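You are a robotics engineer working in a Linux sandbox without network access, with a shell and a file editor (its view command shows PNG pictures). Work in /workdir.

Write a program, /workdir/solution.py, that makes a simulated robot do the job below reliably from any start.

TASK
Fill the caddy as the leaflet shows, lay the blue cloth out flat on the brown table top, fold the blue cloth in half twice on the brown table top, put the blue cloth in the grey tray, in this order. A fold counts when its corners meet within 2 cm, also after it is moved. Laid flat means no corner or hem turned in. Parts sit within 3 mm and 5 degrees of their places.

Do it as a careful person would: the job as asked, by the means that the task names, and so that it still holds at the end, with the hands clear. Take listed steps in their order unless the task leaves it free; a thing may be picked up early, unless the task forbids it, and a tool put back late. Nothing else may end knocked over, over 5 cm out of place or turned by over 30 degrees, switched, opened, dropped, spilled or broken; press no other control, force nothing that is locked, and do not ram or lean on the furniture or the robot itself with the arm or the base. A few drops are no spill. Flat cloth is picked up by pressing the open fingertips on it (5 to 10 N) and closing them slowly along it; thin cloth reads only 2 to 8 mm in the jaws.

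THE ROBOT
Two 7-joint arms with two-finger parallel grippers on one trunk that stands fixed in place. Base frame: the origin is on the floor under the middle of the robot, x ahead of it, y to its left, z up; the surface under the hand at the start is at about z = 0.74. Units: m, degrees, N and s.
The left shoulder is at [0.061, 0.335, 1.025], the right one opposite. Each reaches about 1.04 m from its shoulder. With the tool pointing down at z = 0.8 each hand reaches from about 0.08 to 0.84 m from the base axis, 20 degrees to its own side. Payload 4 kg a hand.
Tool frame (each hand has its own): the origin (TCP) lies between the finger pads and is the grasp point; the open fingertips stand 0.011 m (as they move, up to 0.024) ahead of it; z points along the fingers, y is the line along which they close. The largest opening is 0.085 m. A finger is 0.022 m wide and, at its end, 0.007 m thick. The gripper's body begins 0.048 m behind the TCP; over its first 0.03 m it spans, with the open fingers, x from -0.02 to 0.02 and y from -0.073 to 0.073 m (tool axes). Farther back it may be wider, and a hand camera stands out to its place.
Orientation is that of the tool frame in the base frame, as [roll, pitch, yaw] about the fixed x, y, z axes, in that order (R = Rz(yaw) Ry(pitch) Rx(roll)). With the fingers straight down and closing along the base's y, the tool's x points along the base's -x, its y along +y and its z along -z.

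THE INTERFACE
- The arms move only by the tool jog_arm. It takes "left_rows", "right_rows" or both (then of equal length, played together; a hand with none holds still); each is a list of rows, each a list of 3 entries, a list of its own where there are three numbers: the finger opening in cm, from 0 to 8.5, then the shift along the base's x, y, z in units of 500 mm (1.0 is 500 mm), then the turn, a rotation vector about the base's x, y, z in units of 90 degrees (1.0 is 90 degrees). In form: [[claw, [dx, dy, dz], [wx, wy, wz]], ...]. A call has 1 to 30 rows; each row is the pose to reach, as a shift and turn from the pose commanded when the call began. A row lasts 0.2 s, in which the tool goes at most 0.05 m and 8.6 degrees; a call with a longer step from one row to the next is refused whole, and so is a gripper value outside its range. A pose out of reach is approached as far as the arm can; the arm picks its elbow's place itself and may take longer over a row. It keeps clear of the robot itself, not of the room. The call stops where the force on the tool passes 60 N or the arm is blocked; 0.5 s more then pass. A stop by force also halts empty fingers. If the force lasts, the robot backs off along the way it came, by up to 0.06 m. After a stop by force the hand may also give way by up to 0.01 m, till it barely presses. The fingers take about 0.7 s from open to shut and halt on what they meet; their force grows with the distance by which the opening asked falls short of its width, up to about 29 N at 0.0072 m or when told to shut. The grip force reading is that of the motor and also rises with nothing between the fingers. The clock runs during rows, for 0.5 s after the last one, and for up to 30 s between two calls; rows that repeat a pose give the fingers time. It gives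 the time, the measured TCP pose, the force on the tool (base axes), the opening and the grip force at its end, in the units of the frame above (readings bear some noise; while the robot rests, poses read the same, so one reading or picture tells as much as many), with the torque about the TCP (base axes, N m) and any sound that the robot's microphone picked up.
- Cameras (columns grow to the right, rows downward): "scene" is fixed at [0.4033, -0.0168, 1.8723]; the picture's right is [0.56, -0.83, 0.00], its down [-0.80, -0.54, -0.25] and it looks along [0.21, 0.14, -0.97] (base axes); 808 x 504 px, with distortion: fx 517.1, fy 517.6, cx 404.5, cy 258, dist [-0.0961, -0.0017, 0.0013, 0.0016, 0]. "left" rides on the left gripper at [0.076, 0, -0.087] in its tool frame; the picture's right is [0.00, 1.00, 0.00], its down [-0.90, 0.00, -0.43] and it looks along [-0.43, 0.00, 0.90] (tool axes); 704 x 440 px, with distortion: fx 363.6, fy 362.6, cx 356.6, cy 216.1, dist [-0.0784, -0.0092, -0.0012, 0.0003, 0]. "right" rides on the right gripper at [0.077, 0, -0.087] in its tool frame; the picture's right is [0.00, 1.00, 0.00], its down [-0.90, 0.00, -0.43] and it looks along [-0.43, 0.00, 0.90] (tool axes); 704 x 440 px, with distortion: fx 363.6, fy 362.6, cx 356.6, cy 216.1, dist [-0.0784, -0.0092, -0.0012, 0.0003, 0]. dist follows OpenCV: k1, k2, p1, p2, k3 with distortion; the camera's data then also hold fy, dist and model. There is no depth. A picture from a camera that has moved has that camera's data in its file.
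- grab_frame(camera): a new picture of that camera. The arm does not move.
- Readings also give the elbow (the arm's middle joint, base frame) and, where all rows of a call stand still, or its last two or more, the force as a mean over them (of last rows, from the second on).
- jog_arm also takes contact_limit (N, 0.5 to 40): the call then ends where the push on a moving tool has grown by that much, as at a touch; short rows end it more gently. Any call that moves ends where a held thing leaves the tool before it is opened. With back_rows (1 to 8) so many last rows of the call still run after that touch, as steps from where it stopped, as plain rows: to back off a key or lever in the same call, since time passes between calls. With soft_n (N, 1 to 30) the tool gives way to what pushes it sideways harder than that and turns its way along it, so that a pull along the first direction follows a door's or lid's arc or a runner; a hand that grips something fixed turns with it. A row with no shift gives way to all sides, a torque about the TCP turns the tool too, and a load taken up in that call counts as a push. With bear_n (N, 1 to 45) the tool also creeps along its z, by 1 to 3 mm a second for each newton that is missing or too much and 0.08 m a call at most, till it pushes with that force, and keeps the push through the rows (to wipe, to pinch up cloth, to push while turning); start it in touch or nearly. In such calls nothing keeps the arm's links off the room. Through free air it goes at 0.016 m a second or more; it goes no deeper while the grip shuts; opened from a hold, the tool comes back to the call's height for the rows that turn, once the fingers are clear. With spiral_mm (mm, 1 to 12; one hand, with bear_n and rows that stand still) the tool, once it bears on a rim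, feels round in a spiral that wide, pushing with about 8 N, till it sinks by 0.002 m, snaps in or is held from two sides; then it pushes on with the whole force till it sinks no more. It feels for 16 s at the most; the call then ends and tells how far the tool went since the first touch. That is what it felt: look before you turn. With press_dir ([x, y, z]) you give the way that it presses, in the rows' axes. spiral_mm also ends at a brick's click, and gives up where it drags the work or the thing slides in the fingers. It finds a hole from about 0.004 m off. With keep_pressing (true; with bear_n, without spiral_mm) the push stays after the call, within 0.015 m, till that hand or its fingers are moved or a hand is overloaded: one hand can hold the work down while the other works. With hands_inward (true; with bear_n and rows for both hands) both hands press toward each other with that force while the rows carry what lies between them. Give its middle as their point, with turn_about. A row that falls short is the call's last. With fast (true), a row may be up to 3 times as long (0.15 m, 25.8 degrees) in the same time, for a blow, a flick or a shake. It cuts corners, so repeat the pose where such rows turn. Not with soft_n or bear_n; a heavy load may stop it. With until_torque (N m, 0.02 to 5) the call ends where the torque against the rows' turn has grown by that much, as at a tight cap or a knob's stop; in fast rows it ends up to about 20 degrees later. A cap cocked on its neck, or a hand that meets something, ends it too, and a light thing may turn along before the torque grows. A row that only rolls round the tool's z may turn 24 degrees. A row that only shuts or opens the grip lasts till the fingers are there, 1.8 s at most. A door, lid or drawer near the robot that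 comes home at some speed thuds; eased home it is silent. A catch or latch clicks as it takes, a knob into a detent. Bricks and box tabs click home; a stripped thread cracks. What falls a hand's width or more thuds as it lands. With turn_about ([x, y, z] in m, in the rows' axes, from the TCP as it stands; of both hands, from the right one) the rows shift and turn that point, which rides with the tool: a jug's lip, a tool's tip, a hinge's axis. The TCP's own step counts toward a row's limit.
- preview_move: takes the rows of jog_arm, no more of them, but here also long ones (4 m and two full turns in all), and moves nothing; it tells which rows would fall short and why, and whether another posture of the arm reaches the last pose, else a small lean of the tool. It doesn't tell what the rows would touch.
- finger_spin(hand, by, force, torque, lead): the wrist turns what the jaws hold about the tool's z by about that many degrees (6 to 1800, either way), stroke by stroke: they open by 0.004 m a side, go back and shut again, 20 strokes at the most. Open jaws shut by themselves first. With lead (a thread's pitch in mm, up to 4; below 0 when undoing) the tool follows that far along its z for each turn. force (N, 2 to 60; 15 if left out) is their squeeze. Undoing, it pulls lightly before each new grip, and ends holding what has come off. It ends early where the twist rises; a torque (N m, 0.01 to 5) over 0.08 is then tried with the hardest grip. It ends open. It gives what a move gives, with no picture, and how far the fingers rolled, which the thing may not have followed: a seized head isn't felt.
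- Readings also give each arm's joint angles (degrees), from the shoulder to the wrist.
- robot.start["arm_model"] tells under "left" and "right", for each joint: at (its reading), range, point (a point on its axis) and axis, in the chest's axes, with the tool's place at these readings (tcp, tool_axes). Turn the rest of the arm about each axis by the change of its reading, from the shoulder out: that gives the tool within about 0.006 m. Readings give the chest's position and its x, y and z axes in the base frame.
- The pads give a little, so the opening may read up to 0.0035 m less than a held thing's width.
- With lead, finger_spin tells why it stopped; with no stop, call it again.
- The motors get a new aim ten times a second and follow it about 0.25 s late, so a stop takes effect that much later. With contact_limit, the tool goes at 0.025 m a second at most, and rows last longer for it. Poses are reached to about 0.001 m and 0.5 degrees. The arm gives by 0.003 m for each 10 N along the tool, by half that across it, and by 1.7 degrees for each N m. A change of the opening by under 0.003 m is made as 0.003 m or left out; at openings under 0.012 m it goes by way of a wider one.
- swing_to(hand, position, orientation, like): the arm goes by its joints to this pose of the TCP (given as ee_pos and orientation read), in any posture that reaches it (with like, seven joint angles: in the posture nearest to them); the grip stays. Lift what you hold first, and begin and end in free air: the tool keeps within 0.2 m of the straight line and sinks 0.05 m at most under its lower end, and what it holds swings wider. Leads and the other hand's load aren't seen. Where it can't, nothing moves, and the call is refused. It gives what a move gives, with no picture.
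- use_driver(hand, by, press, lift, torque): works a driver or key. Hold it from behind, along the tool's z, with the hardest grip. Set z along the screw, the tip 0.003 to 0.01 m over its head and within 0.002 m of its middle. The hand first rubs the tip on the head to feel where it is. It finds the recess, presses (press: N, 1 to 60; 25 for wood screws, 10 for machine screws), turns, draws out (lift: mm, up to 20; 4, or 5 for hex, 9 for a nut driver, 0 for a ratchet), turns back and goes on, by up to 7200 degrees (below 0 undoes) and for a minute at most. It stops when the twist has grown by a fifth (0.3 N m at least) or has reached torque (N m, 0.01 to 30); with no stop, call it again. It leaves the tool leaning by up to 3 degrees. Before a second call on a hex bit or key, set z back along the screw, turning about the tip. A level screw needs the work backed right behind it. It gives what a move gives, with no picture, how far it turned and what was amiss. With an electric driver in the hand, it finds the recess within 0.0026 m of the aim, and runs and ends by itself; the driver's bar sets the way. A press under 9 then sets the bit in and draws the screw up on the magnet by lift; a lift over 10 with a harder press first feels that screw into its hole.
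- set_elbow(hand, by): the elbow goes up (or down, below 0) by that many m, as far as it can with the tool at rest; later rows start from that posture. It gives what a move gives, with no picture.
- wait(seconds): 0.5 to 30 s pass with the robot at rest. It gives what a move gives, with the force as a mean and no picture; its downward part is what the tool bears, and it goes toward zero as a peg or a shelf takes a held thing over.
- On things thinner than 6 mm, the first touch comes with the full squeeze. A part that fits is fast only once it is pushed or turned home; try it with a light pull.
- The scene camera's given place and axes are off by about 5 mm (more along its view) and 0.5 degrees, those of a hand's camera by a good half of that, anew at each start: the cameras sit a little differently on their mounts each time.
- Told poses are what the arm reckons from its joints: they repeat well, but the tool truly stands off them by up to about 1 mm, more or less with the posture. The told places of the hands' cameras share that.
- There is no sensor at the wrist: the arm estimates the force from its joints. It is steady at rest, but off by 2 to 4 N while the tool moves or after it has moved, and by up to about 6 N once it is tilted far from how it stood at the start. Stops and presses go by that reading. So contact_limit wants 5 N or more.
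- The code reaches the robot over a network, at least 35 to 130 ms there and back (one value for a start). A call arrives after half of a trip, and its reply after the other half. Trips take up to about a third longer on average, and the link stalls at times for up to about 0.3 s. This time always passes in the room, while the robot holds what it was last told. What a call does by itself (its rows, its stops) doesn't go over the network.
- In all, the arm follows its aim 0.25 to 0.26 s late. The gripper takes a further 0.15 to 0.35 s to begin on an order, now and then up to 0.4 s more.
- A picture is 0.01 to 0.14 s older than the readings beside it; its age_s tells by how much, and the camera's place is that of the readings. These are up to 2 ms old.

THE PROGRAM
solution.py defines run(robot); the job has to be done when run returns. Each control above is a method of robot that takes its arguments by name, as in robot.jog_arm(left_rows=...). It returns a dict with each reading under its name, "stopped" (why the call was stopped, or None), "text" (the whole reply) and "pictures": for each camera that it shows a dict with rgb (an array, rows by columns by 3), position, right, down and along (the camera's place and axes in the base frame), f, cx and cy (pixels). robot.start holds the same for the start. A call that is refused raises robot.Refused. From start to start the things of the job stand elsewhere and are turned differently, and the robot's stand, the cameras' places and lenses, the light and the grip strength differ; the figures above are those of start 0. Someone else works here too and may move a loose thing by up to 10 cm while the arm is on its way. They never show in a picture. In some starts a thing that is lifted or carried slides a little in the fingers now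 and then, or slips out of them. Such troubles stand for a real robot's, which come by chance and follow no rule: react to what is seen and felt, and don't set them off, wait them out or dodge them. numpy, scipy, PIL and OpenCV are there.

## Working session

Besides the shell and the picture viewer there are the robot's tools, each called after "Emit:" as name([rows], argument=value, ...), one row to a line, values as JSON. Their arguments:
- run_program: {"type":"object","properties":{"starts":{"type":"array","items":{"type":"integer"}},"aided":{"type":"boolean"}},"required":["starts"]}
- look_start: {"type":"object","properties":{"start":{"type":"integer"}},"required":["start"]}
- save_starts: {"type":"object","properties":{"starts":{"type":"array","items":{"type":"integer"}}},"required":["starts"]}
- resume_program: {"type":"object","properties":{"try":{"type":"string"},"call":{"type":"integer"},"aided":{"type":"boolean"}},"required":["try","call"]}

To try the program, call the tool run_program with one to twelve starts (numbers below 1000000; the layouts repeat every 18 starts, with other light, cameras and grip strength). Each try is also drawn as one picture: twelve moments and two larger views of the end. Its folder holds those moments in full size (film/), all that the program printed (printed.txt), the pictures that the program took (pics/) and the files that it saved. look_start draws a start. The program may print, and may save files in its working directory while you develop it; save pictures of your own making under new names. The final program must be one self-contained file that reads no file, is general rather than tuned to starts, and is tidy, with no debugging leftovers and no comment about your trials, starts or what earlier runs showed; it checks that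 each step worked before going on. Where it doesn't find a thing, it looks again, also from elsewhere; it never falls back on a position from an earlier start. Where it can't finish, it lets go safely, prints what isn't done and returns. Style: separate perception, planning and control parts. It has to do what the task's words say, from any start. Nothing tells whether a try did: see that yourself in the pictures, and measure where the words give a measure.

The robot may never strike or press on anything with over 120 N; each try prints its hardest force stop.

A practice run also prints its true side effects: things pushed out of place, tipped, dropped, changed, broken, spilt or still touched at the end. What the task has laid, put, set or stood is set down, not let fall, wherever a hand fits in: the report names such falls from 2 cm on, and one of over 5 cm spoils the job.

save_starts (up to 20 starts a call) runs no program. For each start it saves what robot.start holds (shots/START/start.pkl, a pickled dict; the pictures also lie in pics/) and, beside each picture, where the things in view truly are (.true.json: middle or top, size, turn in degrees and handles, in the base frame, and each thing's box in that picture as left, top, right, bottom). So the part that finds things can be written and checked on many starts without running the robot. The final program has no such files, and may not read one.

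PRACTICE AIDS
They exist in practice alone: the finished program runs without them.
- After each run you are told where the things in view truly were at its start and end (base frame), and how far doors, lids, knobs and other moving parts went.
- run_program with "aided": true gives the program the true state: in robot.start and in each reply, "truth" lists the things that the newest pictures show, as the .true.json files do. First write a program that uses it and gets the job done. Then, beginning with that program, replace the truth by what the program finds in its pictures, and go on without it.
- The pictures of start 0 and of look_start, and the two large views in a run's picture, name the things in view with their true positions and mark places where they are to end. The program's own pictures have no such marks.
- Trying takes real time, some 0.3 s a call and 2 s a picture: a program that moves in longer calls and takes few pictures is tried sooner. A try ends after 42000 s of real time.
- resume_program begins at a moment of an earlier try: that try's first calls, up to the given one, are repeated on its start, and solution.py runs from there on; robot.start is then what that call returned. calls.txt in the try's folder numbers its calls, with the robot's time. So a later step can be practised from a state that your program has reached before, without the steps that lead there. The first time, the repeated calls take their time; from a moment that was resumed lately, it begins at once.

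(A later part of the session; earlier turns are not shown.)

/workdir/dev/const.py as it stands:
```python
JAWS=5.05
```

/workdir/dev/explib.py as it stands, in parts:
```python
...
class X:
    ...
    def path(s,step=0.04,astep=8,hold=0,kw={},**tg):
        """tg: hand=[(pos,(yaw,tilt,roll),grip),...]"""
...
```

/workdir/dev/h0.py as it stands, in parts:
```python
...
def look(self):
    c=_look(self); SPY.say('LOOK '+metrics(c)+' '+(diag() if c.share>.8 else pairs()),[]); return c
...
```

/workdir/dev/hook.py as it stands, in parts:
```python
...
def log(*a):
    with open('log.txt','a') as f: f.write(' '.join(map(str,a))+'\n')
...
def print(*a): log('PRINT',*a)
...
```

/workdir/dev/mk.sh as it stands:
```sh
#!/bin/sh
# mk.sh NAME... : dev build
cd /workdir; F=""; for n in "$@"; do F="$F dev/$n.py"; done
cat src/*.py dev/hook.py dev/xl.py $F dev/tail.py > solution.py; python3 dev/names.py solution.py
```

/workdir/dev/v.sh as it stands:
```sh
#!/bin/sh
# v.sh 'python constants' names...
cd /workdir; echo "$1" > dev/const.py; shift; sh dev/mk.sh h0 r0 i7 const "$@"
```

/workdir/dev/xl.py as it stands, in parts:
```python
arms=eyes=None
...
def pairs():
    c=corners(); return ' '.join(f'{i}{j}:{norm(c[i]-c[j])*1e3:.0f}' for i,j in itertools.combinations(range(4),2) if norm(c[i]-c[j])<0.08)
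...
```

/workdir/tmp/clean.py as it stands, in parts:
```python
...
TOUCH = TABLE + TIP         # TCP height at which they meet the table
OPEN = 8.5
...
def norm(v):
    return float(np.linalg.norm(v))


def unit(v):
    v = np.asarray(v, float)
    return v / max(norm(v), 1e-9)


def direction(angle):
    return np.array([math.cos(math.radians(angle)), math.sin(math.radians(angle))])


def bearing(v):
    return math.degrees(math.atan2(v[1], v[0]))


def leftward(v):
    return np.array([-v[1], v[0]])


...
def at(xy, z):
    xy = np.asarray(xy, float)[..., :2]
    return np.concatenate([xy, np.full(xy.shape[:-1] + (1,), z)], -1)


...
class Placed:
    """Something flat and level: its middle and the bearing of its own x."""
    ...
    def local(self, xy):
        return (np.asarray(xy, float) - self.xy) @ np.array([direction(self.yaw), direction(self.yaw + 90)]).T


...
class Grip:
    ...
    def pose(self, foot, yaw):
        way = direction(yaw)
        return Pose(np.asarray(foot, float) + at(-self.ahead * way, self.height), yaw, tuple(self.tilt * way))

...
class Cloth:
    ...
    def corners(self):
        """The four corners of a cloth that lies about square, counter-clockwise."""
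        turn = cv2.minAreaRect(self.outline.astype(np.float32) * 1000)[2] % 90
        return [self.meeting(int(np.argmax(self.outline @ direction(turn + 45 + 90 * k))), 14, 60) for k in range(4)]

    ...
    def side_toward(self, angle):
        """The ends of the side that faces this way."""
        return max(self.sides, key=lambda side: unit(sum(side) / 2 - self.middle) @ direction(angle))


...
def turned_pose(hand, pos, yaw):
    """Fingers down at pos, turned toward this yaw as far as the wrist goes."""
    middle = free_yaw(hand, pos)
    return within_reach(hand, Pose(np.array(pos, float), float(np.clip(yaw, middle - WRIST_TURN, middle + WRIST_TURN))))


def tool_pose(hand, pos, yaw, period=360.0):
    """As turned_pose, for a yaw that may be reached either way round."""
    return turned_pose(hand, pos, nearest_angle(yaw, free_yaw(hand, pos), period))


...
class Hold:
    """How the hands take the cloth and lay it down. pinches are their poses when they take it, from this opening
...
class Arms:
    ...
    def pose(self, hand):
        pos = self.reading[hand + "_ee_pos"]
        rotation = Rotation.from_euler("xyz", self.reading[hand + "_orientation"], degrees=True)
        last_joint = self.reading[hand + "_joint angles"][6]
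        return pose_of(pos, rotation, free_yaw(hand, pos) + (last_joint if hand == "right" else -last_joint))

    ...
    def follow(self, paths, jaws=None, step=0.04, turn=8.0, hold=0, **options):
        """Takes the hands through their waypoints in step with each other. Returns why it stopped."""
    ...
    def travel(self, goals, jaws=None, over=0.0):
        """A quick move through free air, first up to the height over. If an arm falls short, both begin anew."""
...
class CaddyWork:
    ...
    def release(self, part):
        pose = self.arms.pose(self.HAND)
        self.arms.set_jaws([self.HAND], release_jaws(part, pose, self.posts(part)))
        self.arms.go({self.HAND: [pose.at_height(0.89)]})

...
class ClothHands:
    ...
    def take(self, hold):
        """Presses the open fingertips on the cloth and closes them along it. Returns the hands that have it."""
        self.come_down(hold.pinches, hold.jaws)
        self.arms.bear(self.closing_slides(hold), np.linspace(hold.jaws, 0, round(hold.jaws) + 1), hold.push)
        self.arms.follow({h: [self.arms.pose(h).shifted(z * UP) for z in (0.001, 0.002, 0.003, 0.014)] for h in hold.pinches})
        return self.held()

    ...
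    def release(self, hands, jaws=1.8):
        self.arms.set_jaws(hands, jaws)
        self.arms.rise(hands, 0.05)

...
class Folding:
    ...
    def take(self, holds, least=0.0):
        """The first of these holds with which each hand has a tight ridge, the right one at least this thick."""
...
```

```bash
cd /workdir && cat > dev/lg2.py <<'E'
import sys,re
# compact: only the folding phases + a count of spreading passes
for d in sys.argv[1:]:
    L=[l.rstrip() for l in open(d+'/log.txt') if not re.match(r'mount|\s+plan_|\s+stretch',l)]
    print('==',d); out=[]; passes=0; last=None; fold=False
    for i,l in enumerate(L):
        s=re.sub(r' d\[.*sw\[[0-9,]*\]','',l); s=re.sub(r' t\d+ rt\d+','',s); s=re.sub(r' l:\[[-0-9,]*\]',' l',s); s=re.sub(r' r:\[[-0-9,]*\]',' r',s); s=s.replace(', ',','); s=re.sub(r' L\[[0-9,]*\]','',s); s=re.sub(r'SHARP moved.*corners uv','uv',s)
        if not fold and re.match(r'\s+take #\d+\s+lo[\d.]+ ro[\d.]+\s*$',s) and last and 'D' in last:
            fold=True; print(f'  ({passes} passes)',last); passes=0
        if 'PRINT' in s or 'STOP' in s or 'Error' in s:
            print(s[:150]); fold=False if 'anew' in s else fold; continue
        if fold:
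            if s.startswith('LOOK'): s=re.sub(r'\[\[.*\]\]',lambda m:'z'+str([int(x.split(',')[2]) for x in m.group(0)[2:-2].split('],[')]).replace(' ',''),s)
            if not s.strip().startswith('lay'): print(s[:120])
        elif s.strip().startswith('take'): passes+=1
        elif s.startswith('LOOK'): last=s
    if not fold: print(f'  ({passes} passes)',last)
E
python3 dev/lg2.py runs/049_start9[034567]
```

```text
== runs/049_start90
  (2 passes) LOOK sh 0.99 D409,413 S[291,292,293,288] #141 [[385,-154,1],[675,-126,1],[643,164,1],[352,132,1]] 0.97
  take #146  lo2.4 ro2.0
LOOK sh 0.51 01:2 23:1 #158 z[1,1,2,1] 0.5
  CENTRED moved +0.3 +1.1 right off truth +0.7 layers [0.2,1.2]
  take #168  lo3.5 ro4.4 01:2 23:2
LOOK sh 0.26 01:2 02:8 03:1 12:9 13:3 23:7 #180 z[1,2,1,1] 0.26
  uv [[1,6],[2,8],[8,2],[2,5]]
  FEEL [3.3,3.3,3.3,3.5,3.4] worst 9>9
LOOK sh 0.26 01:2 02:8 03:1 12:9 13:3 23:7 #220 z[1,2,1,1] 0.26
  take #225  ro3.3 01:2 02:8 03:1 12:9 13:3 23:7
LOOK sh 0.26 01:2 02:6 03:6 12:5 13:5 23:9 #236 z[5,6,5,5] 0.25
  uv [[3,1],[4,2],[8,-1],[4,7]]
  FEEL [2.4,2.6,2.7,2.8,2.8] worst 9>9
LOOK sh 0.26 01:1 02:6 03:6 12:6 13:5 23:9 #264 z[5,6,5,5] 0.25
END 01:1 02:6 03:6 12:6 13:5 23:9 #264 [[606,-250,5],[606,-249,6],[612,-250,5],[605,-244,5]] 0.25
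== runs/049_start93
  (2 passes) LOOK sh 0.99 D414,415 S[294,294,291,294] #145 [[380,3,1],[382,-291,4],[676,-287,2],[674,4,1]] 1.0
  take #150  lo2.0 ro2.4
LOOK sh 0.50 03:5 12:5 #162 z[1,1,5,2] 0.49
  CENTRED moved -0.8 +0.4 right off truth -0.5 layers [0.7,-1.8]
  take #172  lo4.0 ro3.5 03:5 12:5
LOOK sh 0.26 01:3 02:7 03:11 12:5 13:13 23:15 #184 z[1,2,7,1] 0.26
  uv [[4,0],[2,2],[1,2],[15,2]]
  FEEL [2.1,2.2,2.5,2.7,2.3] worst 15>16
LOOK sh 0.26 01:2 02:7 03:12 12:5 13:14 23:16 #223 z[1,2,7,1] 0.26
  take #228  ro3.3 01:3 02:6 03:12 12:5 13:14 23:14
LOOK sh 0.28 01:11 02:12 03:31 12:5 13:41 23:44 #239 z[5,5,6,4] 0.26
  uv [[10,9],[1,3],[4,-1],[26,36]]
  FEEL [1.5,2.0,1.9,1.9,2.2] worst 44>44
  take #262  ro3.3 01:10 02:12 03:35 12:6 13:44 23:47
LOOK sh 0.29 01:3 02:8 03:10 12:5 13:13 23:16 #273 z[5,6,8,4] 0.27
  uv [[2,5],[1,2],[4,-2],[8,13]]
  FEEL [2.2,2.3,2.3,2.4,2.3] worst 16>16
LOOK sh 0.29 01:3 02:7 03:10 12:4 13:12 23:16 #301 z[5,6,8,4] 0.27
END 01:3 02:7 03:10 12:4 13:12 23:16 #301 [[556,-360,5],[557,-363,6],[559,-366,8],[559,-351,4]] 0.27
== runs/049_start94
PRINT cloth: the cloth does not come to lie flat; spreading it anew
PRINT cloth: it slipped out of the fingers; looking again
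  STOP 366 stopped in row 6 (right hand): the held thing left the tool; the commanded pose is now the measured one
PRINT not done: lay the cloth flat,fold it twice,put it in the tray (the cloth does not come to lie flat)
  (26 passes) LOOK sh 0.82 D352,327 S[243,226,242,251] #580 [[634,141,2],[606,-100,1],[380,-103,1],[383,139,2]] 0.83
== runs/049_start95
  (3 passes) LOOK sh 1.02 D414,414 S[293,293,289,297] #165 [[639,-221,1],[632,72,1],[339,65,4],[342,-224,2]] 0.99
  take #170  lo2.1 ro2.1
LOOK sh 0.51 03:6 12:10 #182 z[2,4,1,1] 0.49
  CENTRED moved +0.3 -0.2 right off truth -1.7 layers [-5.2,1.8]
  take #192  lo3.7 ro10.8 03:5 12:11
LOOK sh 0.50 03:5 12:7 #200 z[2,4,1,1] 0.49
  CENTRED moved -1.4 -0.6 right off truth -1.9 layers [-4.6,0.9]
  take #210  lo2.8 ro10.8 03:4 12:13
PRINT cloth: its layers can't be pinched up together; spreading it anew
  (2 passes) LOOK sh 1.01 D414,414 S[290,294,291,296] #313 [[640,-228,1],[632,62,2],[338,55,1],[344,-236,2]] 0.99
  take #318  lo2.1 ro2.1
LOOK sh 0.51 03:3 12:10 #330 z[1,6,1,1] 0.49
  CENTRED moved +0.3 +0.9 right off truth -1.5 layers [-4.0,1.0]
  take #340  lo2.8 ro3.7 03:4 12:16
LOOK sh 0.26 01:52 02:9 03:4 12:44 13:51 23:10 #352 z[4,5,1,1] 0.27
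  uv [[3,1],[55,3],[11,-2],[4,4]]
  FEEL [2.0,2.0,2.2,2.1,2.5] worst 52>58
  take #375  ro2.3 01:61 02:13 03:3 12:52 13:62 23:16
LOOK sh 0.27 02:29 03:14 12:72 23:43 #386 z[1,10,4,1] 0.26
PRINT not done: fold it twice,put it in the tray (its corners don't meet)
== runs/049_start96
  (3 passes) LOOK sh 1.00 D411,417 S[295,292,291,292] #191 [[381,145,2],[676,153,4],[678,-139,1],[387,-147,1]] 0.98
  take #196  lo1.9 ro1.9
LOOK sh 0.51 01:4 23:3 #208 z[1,5,3,1] 0.5
  CENTRED moved -1.8 +0.3 right off truth +0.9 layers [0.9,0.9]
  take #218  lo3.5 ro4.8 01:12 23:3
LOOK sh 0.26 01:43 02:4 03:7 12:46 13:50 23:5 #230 z[2,1,4,1] 0.26
  uv [[10,1],[52,-9],[7,3],[3,3]]
  FEEL [1.6,1.7,1.7,1.7,1.9] worst 50>51
  take #254  ro3.5 01:43 02:2 03:8 12:44 13:51 23:7
LOOK sh 0.26 01:54 02:15 03:6 12:57 13:57 23:20 #265 z[1,1,7,1] 0.26
  uv [[6,10],[51,40],[12,-2],[1,13]]
  FEEL [0.9,1.6,1.8,1.7,2.5] worst 57>58
  take #288  ro2.6 01:56 02:16 03:6 12:57 13:59 23:21
LOOK sh 0.26 01:57 02:18 03:4 12:65 13:61 23:19 #299 z[1,1,2,1] 0.25
  uv [[5,17],[46,56],[12,1],[1,16]]
  FEEL [1.1,1.3,1.7,1.7,2.3] worst 65>65
PRINT cloth: its corners don't meet; spreading it anew
  STOP 336 stopped in row 18 (right hand): the held thing left the tool; the commanded pose is now the measured one
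PRINT cloth: it slipped out of the fingers; looking again
  STOP 337 stopped in row 1 (right hand): the held thing left the tool; the commanded pose is now the measured one
  (10 passes) LOOK sh 1.00 D411,400 S[279,285,291,290] #550 [[661,156,1],[669,-123,15],[385,-148,1],[371,143,1]] 0.98
  take #555  lo1.9 ro1.9
LOOK sh 0.51 03:5 12:17 #567 z[2,16,6,1] 0.5
  CENTRED moved +0.2 +0.2 right off truth +3.5 layers [5.7,1.3]
  take #577  lo2.9 ro2.9 03:5 12:16
LOOK sh 0.25 01:23 02:28 03:21 12:21 13:17 23:10 #589 z[1,16,4,1] 0.25
  uv [[28,7],[11,14],[0,1],[7,8]]
  FEEL [1.4,1.8,1.8,1.8,1.9] worst 28>29
  take #613  ro2.9 01:21 02:28 03:21 12:22 13:17 23:9
LOOK sh 0.26 01:25 02:26 03:19 12:23 13:16 23:26 #624 z[1,16,7,1] 0.25
  uv [[25,2],[14,18],[0,1],[18,20]]
  FEEL [1.2,1.4,2.0,2.2,2.3] worst 26>25
  take #648  ro2.9 01:25 02:24 03:20 12:27 13:14 23:24
LOOK sh 0.25 01:43 02:39 03:17 12:48 13:32 23:36 #659 z[10,25,14,5] 0.24
PRINT not done: fold it twice,put it in the tray (its corners don't meet)
== runs/049_start97
  STOP 53 stopped in row 6 (left hand): the held thing left the tool; the commanded pose is now the measured one
PRINT putty tub: stopped in row 6 (left hand): the held thing left the tool; the commanded pose is now the measured one; looking again
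  STOP 162 stopped in row 8 (left hand): the arm was blocked (arm near the other arm); the commanded pose is now the meas
  STOP 175 stopped in row 4 (left hand): the arm was blocked (arm near the other arm); the commanded pose is now the meas
  (5 passes) LOOK sh 1.00 D410,411 S[293,283,290,295] #237 [[343,146,3],[349,-147,5],[632,-144,17],[638,145,1]] 0.97
  take #242  lo1.9 ro1.9
LOOK sh 0.51 03:10 12:19 #254 z[1,1,19,6] 0.5
  CENTRED moved +1.3 +1.0 right off truth -1.9 layers [0.3,-4.2]
  take #264  lo2.9 ro10.2 03:8 12:16
LOOK sh 0.49 03:8 12:18 #272 z[1,1,19,4] 0.48
  CENTRED moved -1.7 +3.1 right off truth -0.0 layers [1.7,-1.7]
  take #282  lo11.5 ro9.6 03:12 12:18
PRINT cloth: its layers can't be pinched up together; spreading it anew
  (8 passes) LOOK sh 1.00 D409,407 S[286,284,292,291] #476 [[350,-135,3],[350,151,1],[634,159,1],[641,-133,8]] 0.98
  take #481  lo1.9 ro1.9
LOOK sh 0.51 03:9 12:19 #493 z[1,10,1,9] 0.5
  CENTRED moved +0.4 +1.9 right off truth +1.8 layers [1.9,1.6]
  take #503  lo3.2 ro1.9 03:9 12:28
LOOK sh 0.50 03:9 12:28 #511 z[1,11,1,9] 0.49
  CENTRED moved -1.1 +2.5 right off truth +4.1 layers [6.9,1.2]
  take #521  lo2.9 ro2.9 03:9 12:32
LOOK sh 0.28 01:46 02:15 03:8 12:50 13:45 23:16 #533 z[1,1,1,9] 0.27
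  uv [[-3,5],[5,51],[12,1],[-1,7]]
  FEEL [1.7,1.6,1.9,2.1,2.6] worst 50>51
  take #556  ro1.6 01:47 02:14 03:10 12:51 13:47 23:13
LOOK sh 0.28 01:46 02:12 03:11 12:49 13:47 23:10 #564 z[2,1,1,10] 0.27
  take #569  ro1.9 01:46 02:12 03:11 12:49 13:47 23:10
LOOK sh 0.28 01:46 02:12 03:11 12:49 13:47 23:10 #577 z[2,1,1,10] 0.27
  take #582  ro1.9 01:48 02:12 03:23 12:50 13:57 23:12
LOOK sh 0.28 01:45 02:10 03:25 12:50 13:57 23:16 #590 z[2,1,1,9] 0.28
  take #595  ro1.9 01:43 02:15 03:32 12:49 13:49 23:21
PRINT not done: fold it twice,put it in the tray (its layers can't be pinched up together)
```

```bash
cd /workdir && python3 dev/lg2.py runs/049_start9[89] runs/049_start10[01]
```

```text
== runs/049_start98
  (3 passes) LOOK sh 1.02 D417,415 S[293,296,295,293] #174 [[375,115,12],[668,124,1],[678,-172,1],[383,-178,1]] 1.0
  take #179  lo2.0 ro2.0
LOOK sh 0.51 01:6 23:5 #191 z[1,2,1,1] 0.5
  CENTRED moved +0.4 +2.1 right off truth +1.0 layers [3.7,-1.8]
  take #201  lo3.1 ro2.0 01:12 23:4
LOOK sh 0.50 01:12 23:4 #209 z[1,3,1,1] 0.5
  CENTRED moved -1.2 +1.4 right off truth -1.2 layers [1.6,-4.0]
  take #219  lo2.7 ro8.6 01:13 23:2
PRINT cloth: its layers can't be pinched up together; spreading it anew
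  (4 passes) LOOK sh 0.99 D408,400 S[292,289,281,281] #353 [[662,-173,3],[370,-175,1],[372,114,1],[653,108,1]] 0.98
  take #358  lo2.0 ro2.0
LOOK sh 0.50 01:11 23:3 #370 z[12,1,1,1] 0.5
  CENTRED moved +0.9 -0.5 right off truth +0.2 layers [-0.3,0.7]
  take #380  lo3.1 ro2.0 01:10 23:7
LOOK sh 0.49 01:10 23:7 #388 z[8,1,1,2] 0.49
  CENTRED moved +0.0 +0.1 right off truth +0.2 layers [0.2,0.2]
  take #398  lo2.7 ro2.7 01:7 23:6
LOOK sh 0.25 01:9 02:7 03:12 12:6 13:10 23:8 #410 z[12,4,5,3] 0.24
  uv [[0,8],[0,13],[0,7],[8,7]]
  FEEL [2.0,2.4,2.7,2.5,2.9] worst 12>11
LOOK sh 0.25 01:8 02:5 03:11 12:6 13:11 23:7 #451 z[9,4,4,3] 0.24
  take #456  ro2.0 01:10 02:6 03:8 12:5 13:9 23:7
LOOK sh 0.25 01:12 02:10 03:9 12:5 13:9 23:7 #464 z[10,4,4,2] 0.25
  take #469  ro1.6 01:13 02:9 03:8 12:5 13:10 23:7
LOOK sh 0.25 01:12 02:9 03:8 12:5 13:10 23:7 #477 z[9,4,4,2] 0.26
  take #482  ro2.0 01:65 02:62 03:56 12:5 13:9 23:7
LOOK sh 0.26 01:67 02:64 03:58 12:5 13:9 23:7 #490 z[1,6,5,3] 0.26
  take #495  ro2.0 12:5 13:10 23:8
PRINT not done: put it in the tray (its layers can't be pinched up together)
== runs/049_start99
  (3 passes) LOOK sh 1.00 D413,417 S[293,296,291,294] #180 [[668,-29,10],[677,-322,1],[381,-326,1],[374,-35,1]] 0.99
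  take #185  lo1.9 ro1.9
LOOK sh 0.51 03:10 12:4 #197 z[11,2,1,1] 0.51
  CENTRED moved +0.1 -0.9 right off truth -0.5 layers [-1.3,0.2]
  take #207  lo3.0 ro1.9 03:11 12:3
LOOK sh 0.50 03:11 12:3 #215 z[11,1,1,1] 0.5
  CENTRED moved -0.8 -0.4 right off truth -0.4 layers [-1.2,0.4]
  take #225  lo2.2 ro3.0 03:9 12:3
LOOK sh 0.25 01:34 02:35 03:24 12:3 13:17 23:16 #237 z[1,1,1,1] 0.24
  uv [[36,-7],[3,-2],[2,1],[17,7]]
  FEEL [1.5,1.5,1.6,1.8,2.2] worst 35>39
  take #260  ro3.3 01:34 02:37 03:25 12:3 13:16 23:17
LOOK sh 0.24 01:40 02:40 03:36 12:3 13:11 23:13 #271 z[1,2,1,0] 0.25
  uv [[46,-9],[7,0],[6,-3],[14,8]]
  FEEL [1.5,1.7,1.6,2.0,2.3] worst 40>43
  take #295  ro3.0 01:38 02:42 03:38 12:7 13:6 23:13
LOOK sh 0.24 01:43 02:50 03:42 12:9 13:6 23:15 #306 z[1,2,1,1] 0.25
PRINT cloth: its corners don't meet; spreading it anew
PRINT cloth: the left arm fell short; looking again
  (4 passes) LOOK sh 1.01 D419,414 S[293,293,295,296] #424 [[370,-22,3],[369,-315,1],[662,-322,1],[666,-27,2]] 1.0
  take #429  lo1.9 ro1.9
LOOK sh 0.51 03:4 12:6 #441 z[6,1,2,9] 0.53
  CENTRED moved -1.4 +1.8 right off truth +0.7 layers [2.7,-1.3]
  take #451  lo3.7 ro3.7 03:18 12:6
LOOK sh 0.26 01:10 02:6 03:44 12:5 13:49 23:48 #463 z[1,4,4,1] 0.26
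  uv [[7,-5],[3,3],[3,-2],[50,-10]]
  FEEL [1.8,2.0,1.9,1.9,2.3] worst 49>50
  take #486  ro4.1 01:10 02:7 03:44 12:4 13:49 23:49
LOOK sh 0.26 01:10 02:6 03:9 12:5 13:10 23:11 #497 z[1,4,5,1] 0.27
  uv [[5,-2],[3,7],[2,2],[12,3]]
  FEEL [2.0,2.3,2.5,2.6,2.3] worst 11>10
LOOK sh 0.26 01:10 02:6 03:9 12:5 13:10 23:10 #537 z[1,4,5,1] 0.27
  take #542  ro2.2 01:10 02:5 03:8 12:5 13:11 23:9
LOOK sh 0.26 01:10 02:6 03:9 12:5 13:10 23:10 #550 z[1,4,5,1] 0.27
  take #555  ro3.7 01:10 02:5 03:8 12:5 13:10 23:9
LOOK sh 0.29 01:4 02:2 03:4 12:4 13:3 23:5 #566 z[5,7,7,5] 0.26
  uv [[3,-2],[3,2],[2,-2],[5,1]]
  FEEL [2.4,2.3,2.5,2.5,2.2] worst 5>5
LOOK sh 0.29 01:5 02:2 03:4 12:5 13:4 23:5 #594 z[5,7,7,5] 0.26
END 01:5 02:2 03:4 12:5 13:4 23:5 #594 [[454,-411,5],[454,-406,7],[453,-411,7],[457,-408,5]] 0.26
== runs/049_start100
  (6 passes) LOOK sh 1.00 D414,402 S[286,278,296,295] #231 [[341,-143,2],[626,-127,17],[633,150,1],[337,152,2]] 0.98
  take #236  lo2.0 ro2.0
LOOK sh 0.50 01:24 23:5 #248 z[1,18,2,1] 0.51
  CENTRED moved +0.8 -1.0 right off truth +2.5 layers [-0.2,5.2]
  take #258  lo2.8 ro3.1 01:27 23:15
LOOK sh 0.27 01:27 02:43 03:16 12:45 13:34 23:30 #270 z[4,21,1,2] 0.28
  uv [[0,12],[18,23],[34,-14],[6,-3]]
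  FEEL [1.4,1.4,1.9,2.2,2.9] worst 45>52
  take #294  ro3.6 01:40 02:43 03:16 12:53 13:48 23:30
LOOK sh 0.26 01:41 02:20 03:23 12:32 13:22 23:24 #305 z[1,13,1,1] 0.26
  uv [[2,4],[35,25],[21,-2],[17,22]]
  FEEL [1.3,1.5,1.8,2.1,2.6] worst 41>41
  take #329  ro3.9 01:41 02:21 03:24 12:32 13:20 23:24
LOOK sh 0.26 01:40 02:17 03:23 12:37 13:19 23:24 #340 z[1,11,1,2] 0.26
  uv [[1,6],[32,29],[16,-3],[17,22]]
  FEEL [1.6,2.0,2.2,2.1,3.0] worst 40>40
PRINT cloth: its corners don't meet; spreading it anew
  STOP 381 stopped in row 8 (left hand): the arm was blocked (arm near the other arm); the commanded pose is now the meas
  STOP 399 stopped in row 8 (left hand): the arm was blocked (arm near the other arm); the commanded pose is now the meas
PRINT not done: lay the cloth flat,fold it twice,put it in the tray (the cloth does not come to lie flat)
  (13 passes) LOOK sh 0.92 D415,327 S[256,261,267,273] #592 [[621,141,1],[369,96,5],[339,-163,1],[604,-131,3]] 0.92
== runs/049_start101
  STOP 125 stopped in row 8 (left hand): the arm was blocked (arm near the other arm); the commanded pose is now the meas
  (6 passes) LOOK sh 1.00 D411,414 S[289,288,294,295] #296 [[629,-140,1],[340,-139,1],[337,149,4],[631,155,2]] 0.99
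  take #301  lo2.0 ro2.0
LOOK sh 0.50 01:37 23:2 #313 z[1,7,1,2] 0.49
  CENTRED moved +0.4 +1.4 right off truth +4.5 layers [-0.5,9.6]
  take #323  lo3.7 ro3.1 01:39 23:2
LOOK sh 0.27 01:29 02:24 03:27 12:49 13:52 23:4 #335 z[3,16,3,1] 0.27
  uv [[-1,13],[-5,40],[17,-3],[20,-4]]
  FEEL [1.2,1.2,1.7,2.3,2.7] worst 52>51
  take #358  ro2.4 01:32 02:21 03:23 12:49 13:51 23:4
LOOK sh 0.27 01:60 02:6 03:5 12:54 13:56 23:3 #369 z[1,20,1,1] 0.27
  uv [[-1,3],[-2,60],[0,9],[2,7]]
  FEEL [2.1,2.2,2.4,2.3,2.8] worst 60>61
  take #392  ro2.7 01:65 02:14 03:12 12:54 13:55 23:3
LOOK sh 0.27 01:68 02:38 03:17 12:39 13:52 23:22 #403 z[1,22,5,1] 0.27
  uv [[-1,7],[6,71],[-14,42],[-3,24]]
  FEEL [1.4,1.8,1.7,2.1,2.7] worst 68>66
PRINT cloth: its corners don't meet; spreading it anew
  STOP 442 stopped in row 8 (left hand): the arm was blocked (arm near the other arm); the commanded pose is now the meas
PRINT cloth: it slipped out of the fingers; looking again
PRINT not done: lay the cloth flat,fold it twice,put it in the tray (the cloth does not come to lie flat)
  (13 passes) LOOK sh 0.73  #622 [[326,114,16],[378,-119,4],[605,-135,1],[557,58,1]] 0.73
```

```bash
cd /workdir
cat dev/o.py; cat dev/m.py; sed -n 1,95p src/10_geom.py; grep -n "LOOK" runs/040_start80/log.txt | cut -c1-220 | sed -n 1,8p
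```

```text
# o.py out cols half res files... : ortho views round the cloth with true corners
exec(open('/workdir/dev/lib.py').read()); sys.path.insert(0,'dev'); import vis
def ortho(f,half,res,c=None):
    v,T,R=vw(f); t=T['blue cloth']; c=np.array(t['centre'][:2]) if c is None else c
    g=Grid(c-half,c+half,res); im=v.sample(v.rgb,g.level(.742))[::-1,::-1,::-1].clip(0,255).astype(np.uint8).copy()
    px=lambda q:(int(round((c[1]+half-q[1])/res))-1,int(round((c[0]+half-q[0])/res))-1)
    for k,q in enumerate(t['own_corners']):
        q=np.array(q); a=px(v.origin+(q-v.origin)*(.742-v.origin[2])/(q[2]-v.origin[2])); cv2.circle(im,a,3,(0,0,255),1); cv2.putText(im,str(k),(a[0]+5,a[1]-5),0,0.45,(0,255,255),1)
    d=f.split('/'); cv2.putText(im,f"{d[-2][:3]}/{d[-2][9:]} {d[-1][1:5]} {t['lies_open']}",(3,14),0,0.45,(255,255,255),1); return im
if __name__=='__main__':
    cv2.imwrite(sys.argv[1],vis.grid([ortho(f,float(sys.argv[3]),float(sys.argv[4])) for f in sys.argv[5:]],int(sys.argv[2])))
# m.py out cols scale files...
exec(open('/workdir/dev/lib.py').read()); sys.path.insert(0,'dev'); import vis
ims=[]
for f in sys.argv[4:]:
    im=np.ascontiguousarray(load(f)[0]['rgb'][...,::-1]) if f.endswith('pkl') else cv2.imread(f)
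    im=cv2.resize(im,None,fx=float(sys.argv[3]),fy=float(sys.argv[3]),interpolation=cv2.INTER_AREA); cv2.putText(im,'/'.join(f.split('/')[-2:])[9:-4],(2,12),0,.4,(0,255,255),1); ims.append(im)
cv2.imwrite(sys.argv[1],vis.grid(ims,int(sys.argv[2])))
# ---------------------------------------------------------------- geometry

UP = np.array([0, 0, 1.0])
POINTING_DOWN = Rotation.from_euler("xyz", [180, 0, 180], degrees=True)


def norm(v):
    return float(np.linalg.norm(v))


def unit(v):
    v = np.asarray(v, float)
    return v / max(norm(v), 1e-9)


def direction(angle):
    return np.array([math.cos(math.radians(angle)), math.sin(math.radians(angle))])


def bearing(v):
    return math.degrees(math.atan2(v[1], v[0]))


def leftward(v):
    return np.array([-v[1], v[0]])


def nearest_angle(angle, to, period=360.0):
    return to + (angle - to + period / 2) % period - period / 2


def at(xy, z):
    xy = np.asarray(xy, float)[..., :2]
    return np.concatenate([xy, np.full(xy.shape[:-1] + (1,), z)], -1)


def ramp(values, low, high):
    """0 at low, 1 at high, and no more or less beyond them."""
    return np.clip((values - low) / (high - low), 0, 1)


@dataclass(frozen=True, eq=False)
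class Placed:
    """Something flat and level: its middle and the bearing of its own x."""
    xy: np.ndarray
    yaw: float

    def point(self, local):
        return self.xy + self.way(local)

    def way(self, local):
        return np.asarray(local, float) @ np.array([direction(self.yaw), direction(self.yaw + 90)])

    def local(self, xy):
        return (np.asarray(xy, float) - self.xy) @ np.array([direction(self.yaw), direction(self.yaw + 90)]).T


@dataclass(frozen=True, eq=False)
class Pose:
    """A tool pose. yaw is the way the hand's camera looks, and is not wrapped;
    lean is the way and the angle by which the fingers swing out from straight down."""
    pos: np.ndarray
    yaw: float
    lean: tuple = (0.0, 0.0)

    @property
    def rotation(self):
        swing = Rotation.from_rotvec([self.lean[1], -self.lean[0], 0.0], degrees=True)
        return swing * Rotation.from_euler("z", self.yaw, degrees=True) * POINTING_DOWN

    @property
    def xy(self):
        return self.pos[:2]

    def at_height(self, z):
        return replace(self, pos=at(self.pos, z))

    def shifted(self, by):
        return replace(self, pos=self.pos + np.pad(np.asarray(by, float), (0, 3 - len(by))))

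    def toward(self, other, share):
        lean = np.add(self.lean, share * np.subtract(other.lean, self.lean))
        return Pose(self.pos + share * (other.pos - self.pos), self.yaw + share * (other.yaw - self.yaw), tuple(lean))

    def turn_to(self, other):
        return math.hypot(other.yaw - self.yaw, norm(np.subtract(other.lean, self.lean)))


def pose_of(pos, rotation, yaw_near):
    along = rotation.apply([0, 0, 1.0])
    lean = unit(along[:2]) * math.degrees(math.acos(min(1.0, -along[2])))
    rest = Pose(pos, 0.0, tuple(lean)).rotation.inv() * rotation
    return Pose(np.array(pos, float), nearest_angle(-rest.as_rotvec(degrees=True)[2], yaw_near), tuple(lean))


4:LOOK sh 0.27 01:55 #90 t124 rt412 [[514,145,7],[554,108,1],[661,-2,1],[751,135,28]] 0.28
8:LOOK sh 0.44 13:54 #110 t169 rt819 [[458,73,7],[662,-95,3],[456,-297,1],[613,-118,3]] 0.45
12:LOOK sh 0.96 L[285,276,289,292] d[393,414] g[(2,89),(2,91),(2,94),(2,84)] sw[5,3,6,6] D412,398 S[285,292,291,278] #128 t197 rt1038 [[375,96,8],[660,108,1],[678,-183,1],[387,-182,3]] 0.94
14:LOOK sh 0.95 L[284,278,291,292] d[389,420] g[(1,92),(8,80),(3,94),(8,71)] sw[3,4,4,5] D417,393 S[283,293,290,279] #135 t209 rt1094 [[376,96,9],[659,102,1],[679,-190,8],[389,-183,3]] 0.93
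16:LOOK sh 1.00 L[293,285,292,296] d[410,414] g[(1,92),(5,87),(1,94),(2,90)] sw[2,3,4,4] D412,414 S[291,296,293,287] #142 t222 rt1154 [[377,97,8],[668,112,2],[678,-184,1],[385,-190,2]] 0.98
19:LOOK sh 0.50 L[144,295,141,297] d[330,327] g[(5,84),(3,83),(2,89),(0,91)] sw[2,4,2,4] 01:4 23:8 #159 t254 rt1396 [[663,-101,1],[663,-103,5],[367,-104,1],[373,-99,1]] 0.51
23:LOOK sh 0.26 L[146,152,132,128] d[204,189] g[(2,104),(5,111),(5,84),(6,109)] sw[19,4,6,9] 01:54 02:32 03:29 12:27 13:26 23:5 #175 t282 rt1692 [[407,40,6],[452,11,1],[425,14,1],[427,19,1]] 0.26
26:LOOK sh 0.26 01:54 02:40 03:38 12:18 13:17 23:6 #187 t299 rt1781 [[397,31,7],[443,4,1],[425,3,1],[427,9,1]] 0.27
```

```bash
cd /workdir && ls runs/040_start80/*.pkl | sed -n 50,90p | tr '\n' ' '; python3 dev/o.py tmp/a.png 2 0.2 0.0006 runs/040_start80/p158l_look.pkl runs/040_start80/p159r_look.pkl 2>&1 | tail -1
```

```text
runs/040_start80/p154r_snap.pkl runs/040_start80/p158l_look.pkl runs/040_start80/p159r_look.pkl runs/040_start80/p164l_snap.pkl runs/040_start80/p165r_snap.pkl runs/040_start80/p169l_snap.pkl runs/040_start80/p170r_snap.pkl runs/040_start80/p174l_look.pkl runs/040_start80/p175r_look.pkl runs/040_start80/p181r_snap.pkl runs/040_start80/p186l_look.pkl runs/040_start80/p187r_look.pkl runs/040_start80/p193r_snap.pkl runs/040_start80/p198l_look.pkl runs/040_start80/p199r_look.pkl runs/040_start80/p205r_snap.pkl runs/040_start80/p210l_look.pkl runs/040_start80/p211r_look.pkl runs/040_start80/p217r_snap.pkl runs/040_start80/p222l_look.pkl runs/040_start80/p223r_look.pkl runs/040_start80/p227r_look.pkl runs/040_start80/p230r_look.pkl runs/040_start80/p239r_look.pkl runs/040_start80/p242r_look.pkl runs/040_start80/p244l_look.pkl runs/040_start80/p245r_look.pkl runs/040_start80/p251r_snap.pkl runs/040_start80/p255r_snap.pkl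 runs/040_start80/p260l_look.pkl runs/040_start80/p261r_look.pkl runs/040_start80/p265r_look.pkl runs/040_start80/p268r_look.pkl runs/040_start80/p277r_look.pkl runs/040_start80/p280r_look.pkl 
```

View /workdir/tmp/a.png

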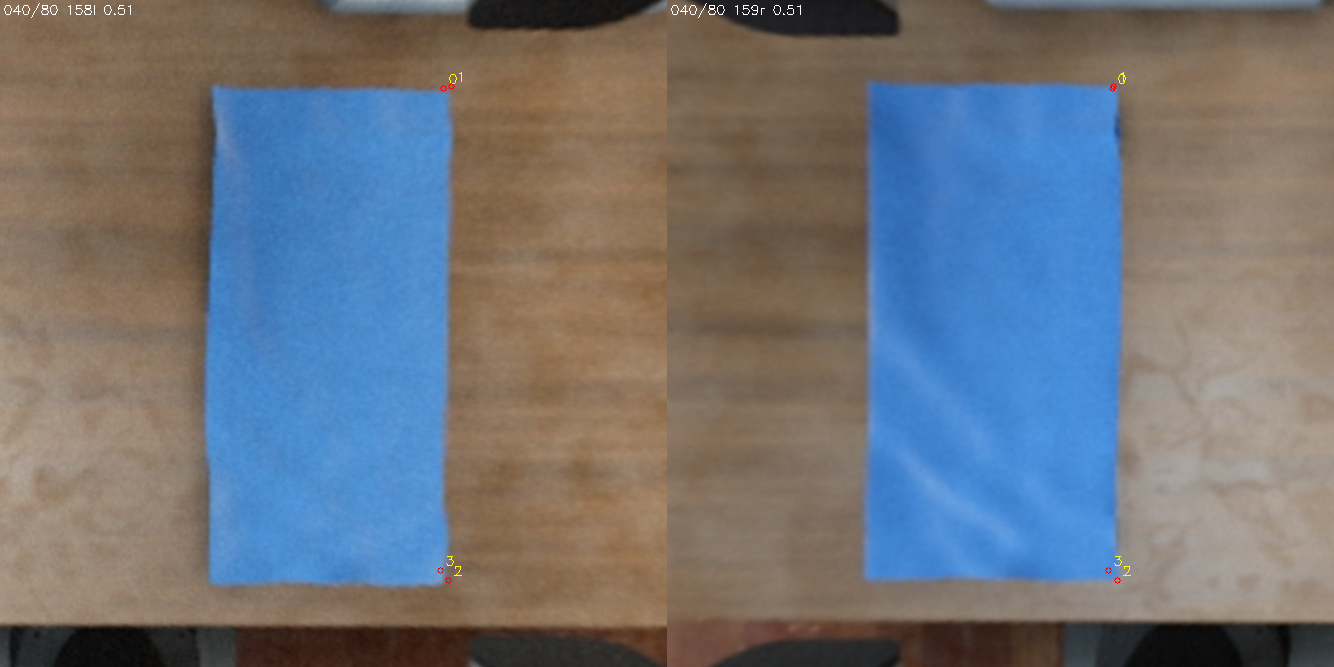

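```bash
cd /workdir && cat > dev/k3.py <<'E'
def swing(F,centre,r0,a0,a1,h,n=12,pics=(3,6,9),hand='left',shrink=1.):
    """the held lip round centre from bearing a0 to a1; h(share) height"""
    y0=arms.pose(hand).yaw; path=[]
    for k in range(1,n+1):
        s=k/n; z=h(s); r=math.sqrt(r0**2-shrink*z*z); a=a0+s*(a1-a0)
        path.append(turned_pose(hand,at(centre+r*direction(a),TOUCH+z),y0+a-a0))
    k0=0
    for k in list(pics)+[n]:
        why=arms.follow({hand:path[k0:k]},step=.025); k0=k; eyes.look('right')
        log('  swing',k,why or '',(F.local(corners()[:,:2])*1e3).round().astype(int).tolist(),((corners()[:,2]-.74)*1e3).round().astype(int).tolist())
def lab(H,key,flat):
    cloth=H.look(); a,b=sorted(cloth.side_toward(90),key=lambda p:p[0]); u=unit(b-a); v=-leftward(u); O=(a+b)/2; F=Placed(O,bearing(u))
    spot=b-.013*u+.005*v; pin=tool_pose('left',at(spot,TOUCH),bearing(u)-180)
    hold=Hold({'left':pin},{},0,0,jaws=3.8,push=6.,drift=at(.019*v,0)); H.take(hold)
    arms.travel({'right':tool_pose('right',[O[0],O[1]-.36,.95],-270)},OPEN)
    centre=O+.024*v; r0=norm(arms.pose('left').xy-centre); a0=bearing(arms.pose('left').xy-centre)
    for Z in HEIGHTS:
        h=lambda s: .006+(Z-.006)*min(1,s/.1,(1-s)/.1)
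        swing(F,centre,r0,a0,a0-180,h); log('RESULT',Z,pairs())
        if Z!=HEIGHTS[-1]: swing(F,centre,r0,a0-180,a0,h,pics=(6,))
    H.release(['left']); H.look()
E
sh dev/v.sh 'HEIGHTS=(.03,.06)' k3
```

```text
(no output)
```

Emit:
resume_program(try="runs/040_start80", call=159, aided=true)

```text
start 80: the program ran to its end; ended at 299 s after 36 calls; force stops 0; side effects: none; picture: runs/050_start80/film.png
truly, at the start (base frame, m): cleaning caddy middle [0.697, 0.301, 0.755], turned 84.0 degrees; screen cleaner middle [0.551, 0.275, 0.791], turned -152.0 degrees; dusting brush middle [0.609, 0.248, 0.783], turned -102.0 degrees; swab tube middle [0.459, 0.438, 0.782], turned 78.0 degrees; putty tub middle [0.46, 0.356, 0.769], turned 67.0 degrees; blue cloth middle [0.619, 0.092, 0.756], its own corners [[0.514, 0.145, 0.747], [0.554, 0.108, 0.741], [0.661, -0.002, 0.741], [0.751, 0.135, 0.768]], 28% lying open; brown table top top [0.74, -0.18, 0.74], turned -90.0 degrees; cloth tray top [0.518, -0.133, 0.744], turned -83.0 degrees; grey tray middle [0.518, -0.133, 0.752], turned -83.0 degrees
truly, at the end (base frame, m): cleaning caddy middle [0.697, 0.302, 0.755], turned 84.0 degrees; screen cleaner middle [0.688, 0.228, 0.799], turned -26.0 degrees; dusting brush middle [0.693, 0.276, 0.791], turned -52.0 degrees; swab tube middle [0.699, 0.321, 0.79], turned 132.0 degrees; putty tub middle [0.704, 0.372, 0.777], turned 147.0 degrees; blue cloth middle [0.439, -0.037, 0.744], its own corners [[0.377, -0.116, 0.744], [0.38, -0.114, 0.741], [0.361, -0.097, 0.741], [0.368, -0.094, 0.741]], 28% lying open; brown table top top [0.74, -0.18, 0.74], turned -90.0 degrees; cloth tray top [0.816, -0.129, 0.744], turned -90.0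 degrees; white spacer middle [0.49, -0.36, 0.751], turned -90.0 degrees; white spacer middle [0.565, -0.36, 0.751], turned -90.0 degrees; white spacer middle [0.49, -0.406, 0.751], turned -90.0 degrees; white spacer middle [0.565, -0.406, 0.751], turned -90.0 degrees; white spacer middle [0.49, -0.452, 0.751], turned -90.0 degrees; white spacer middle [0.565, -0.452, 0.751], turned -90.0 degrees; grey tray middle [0.816, -0.129, 0.752], turned -90.0 degrees
```

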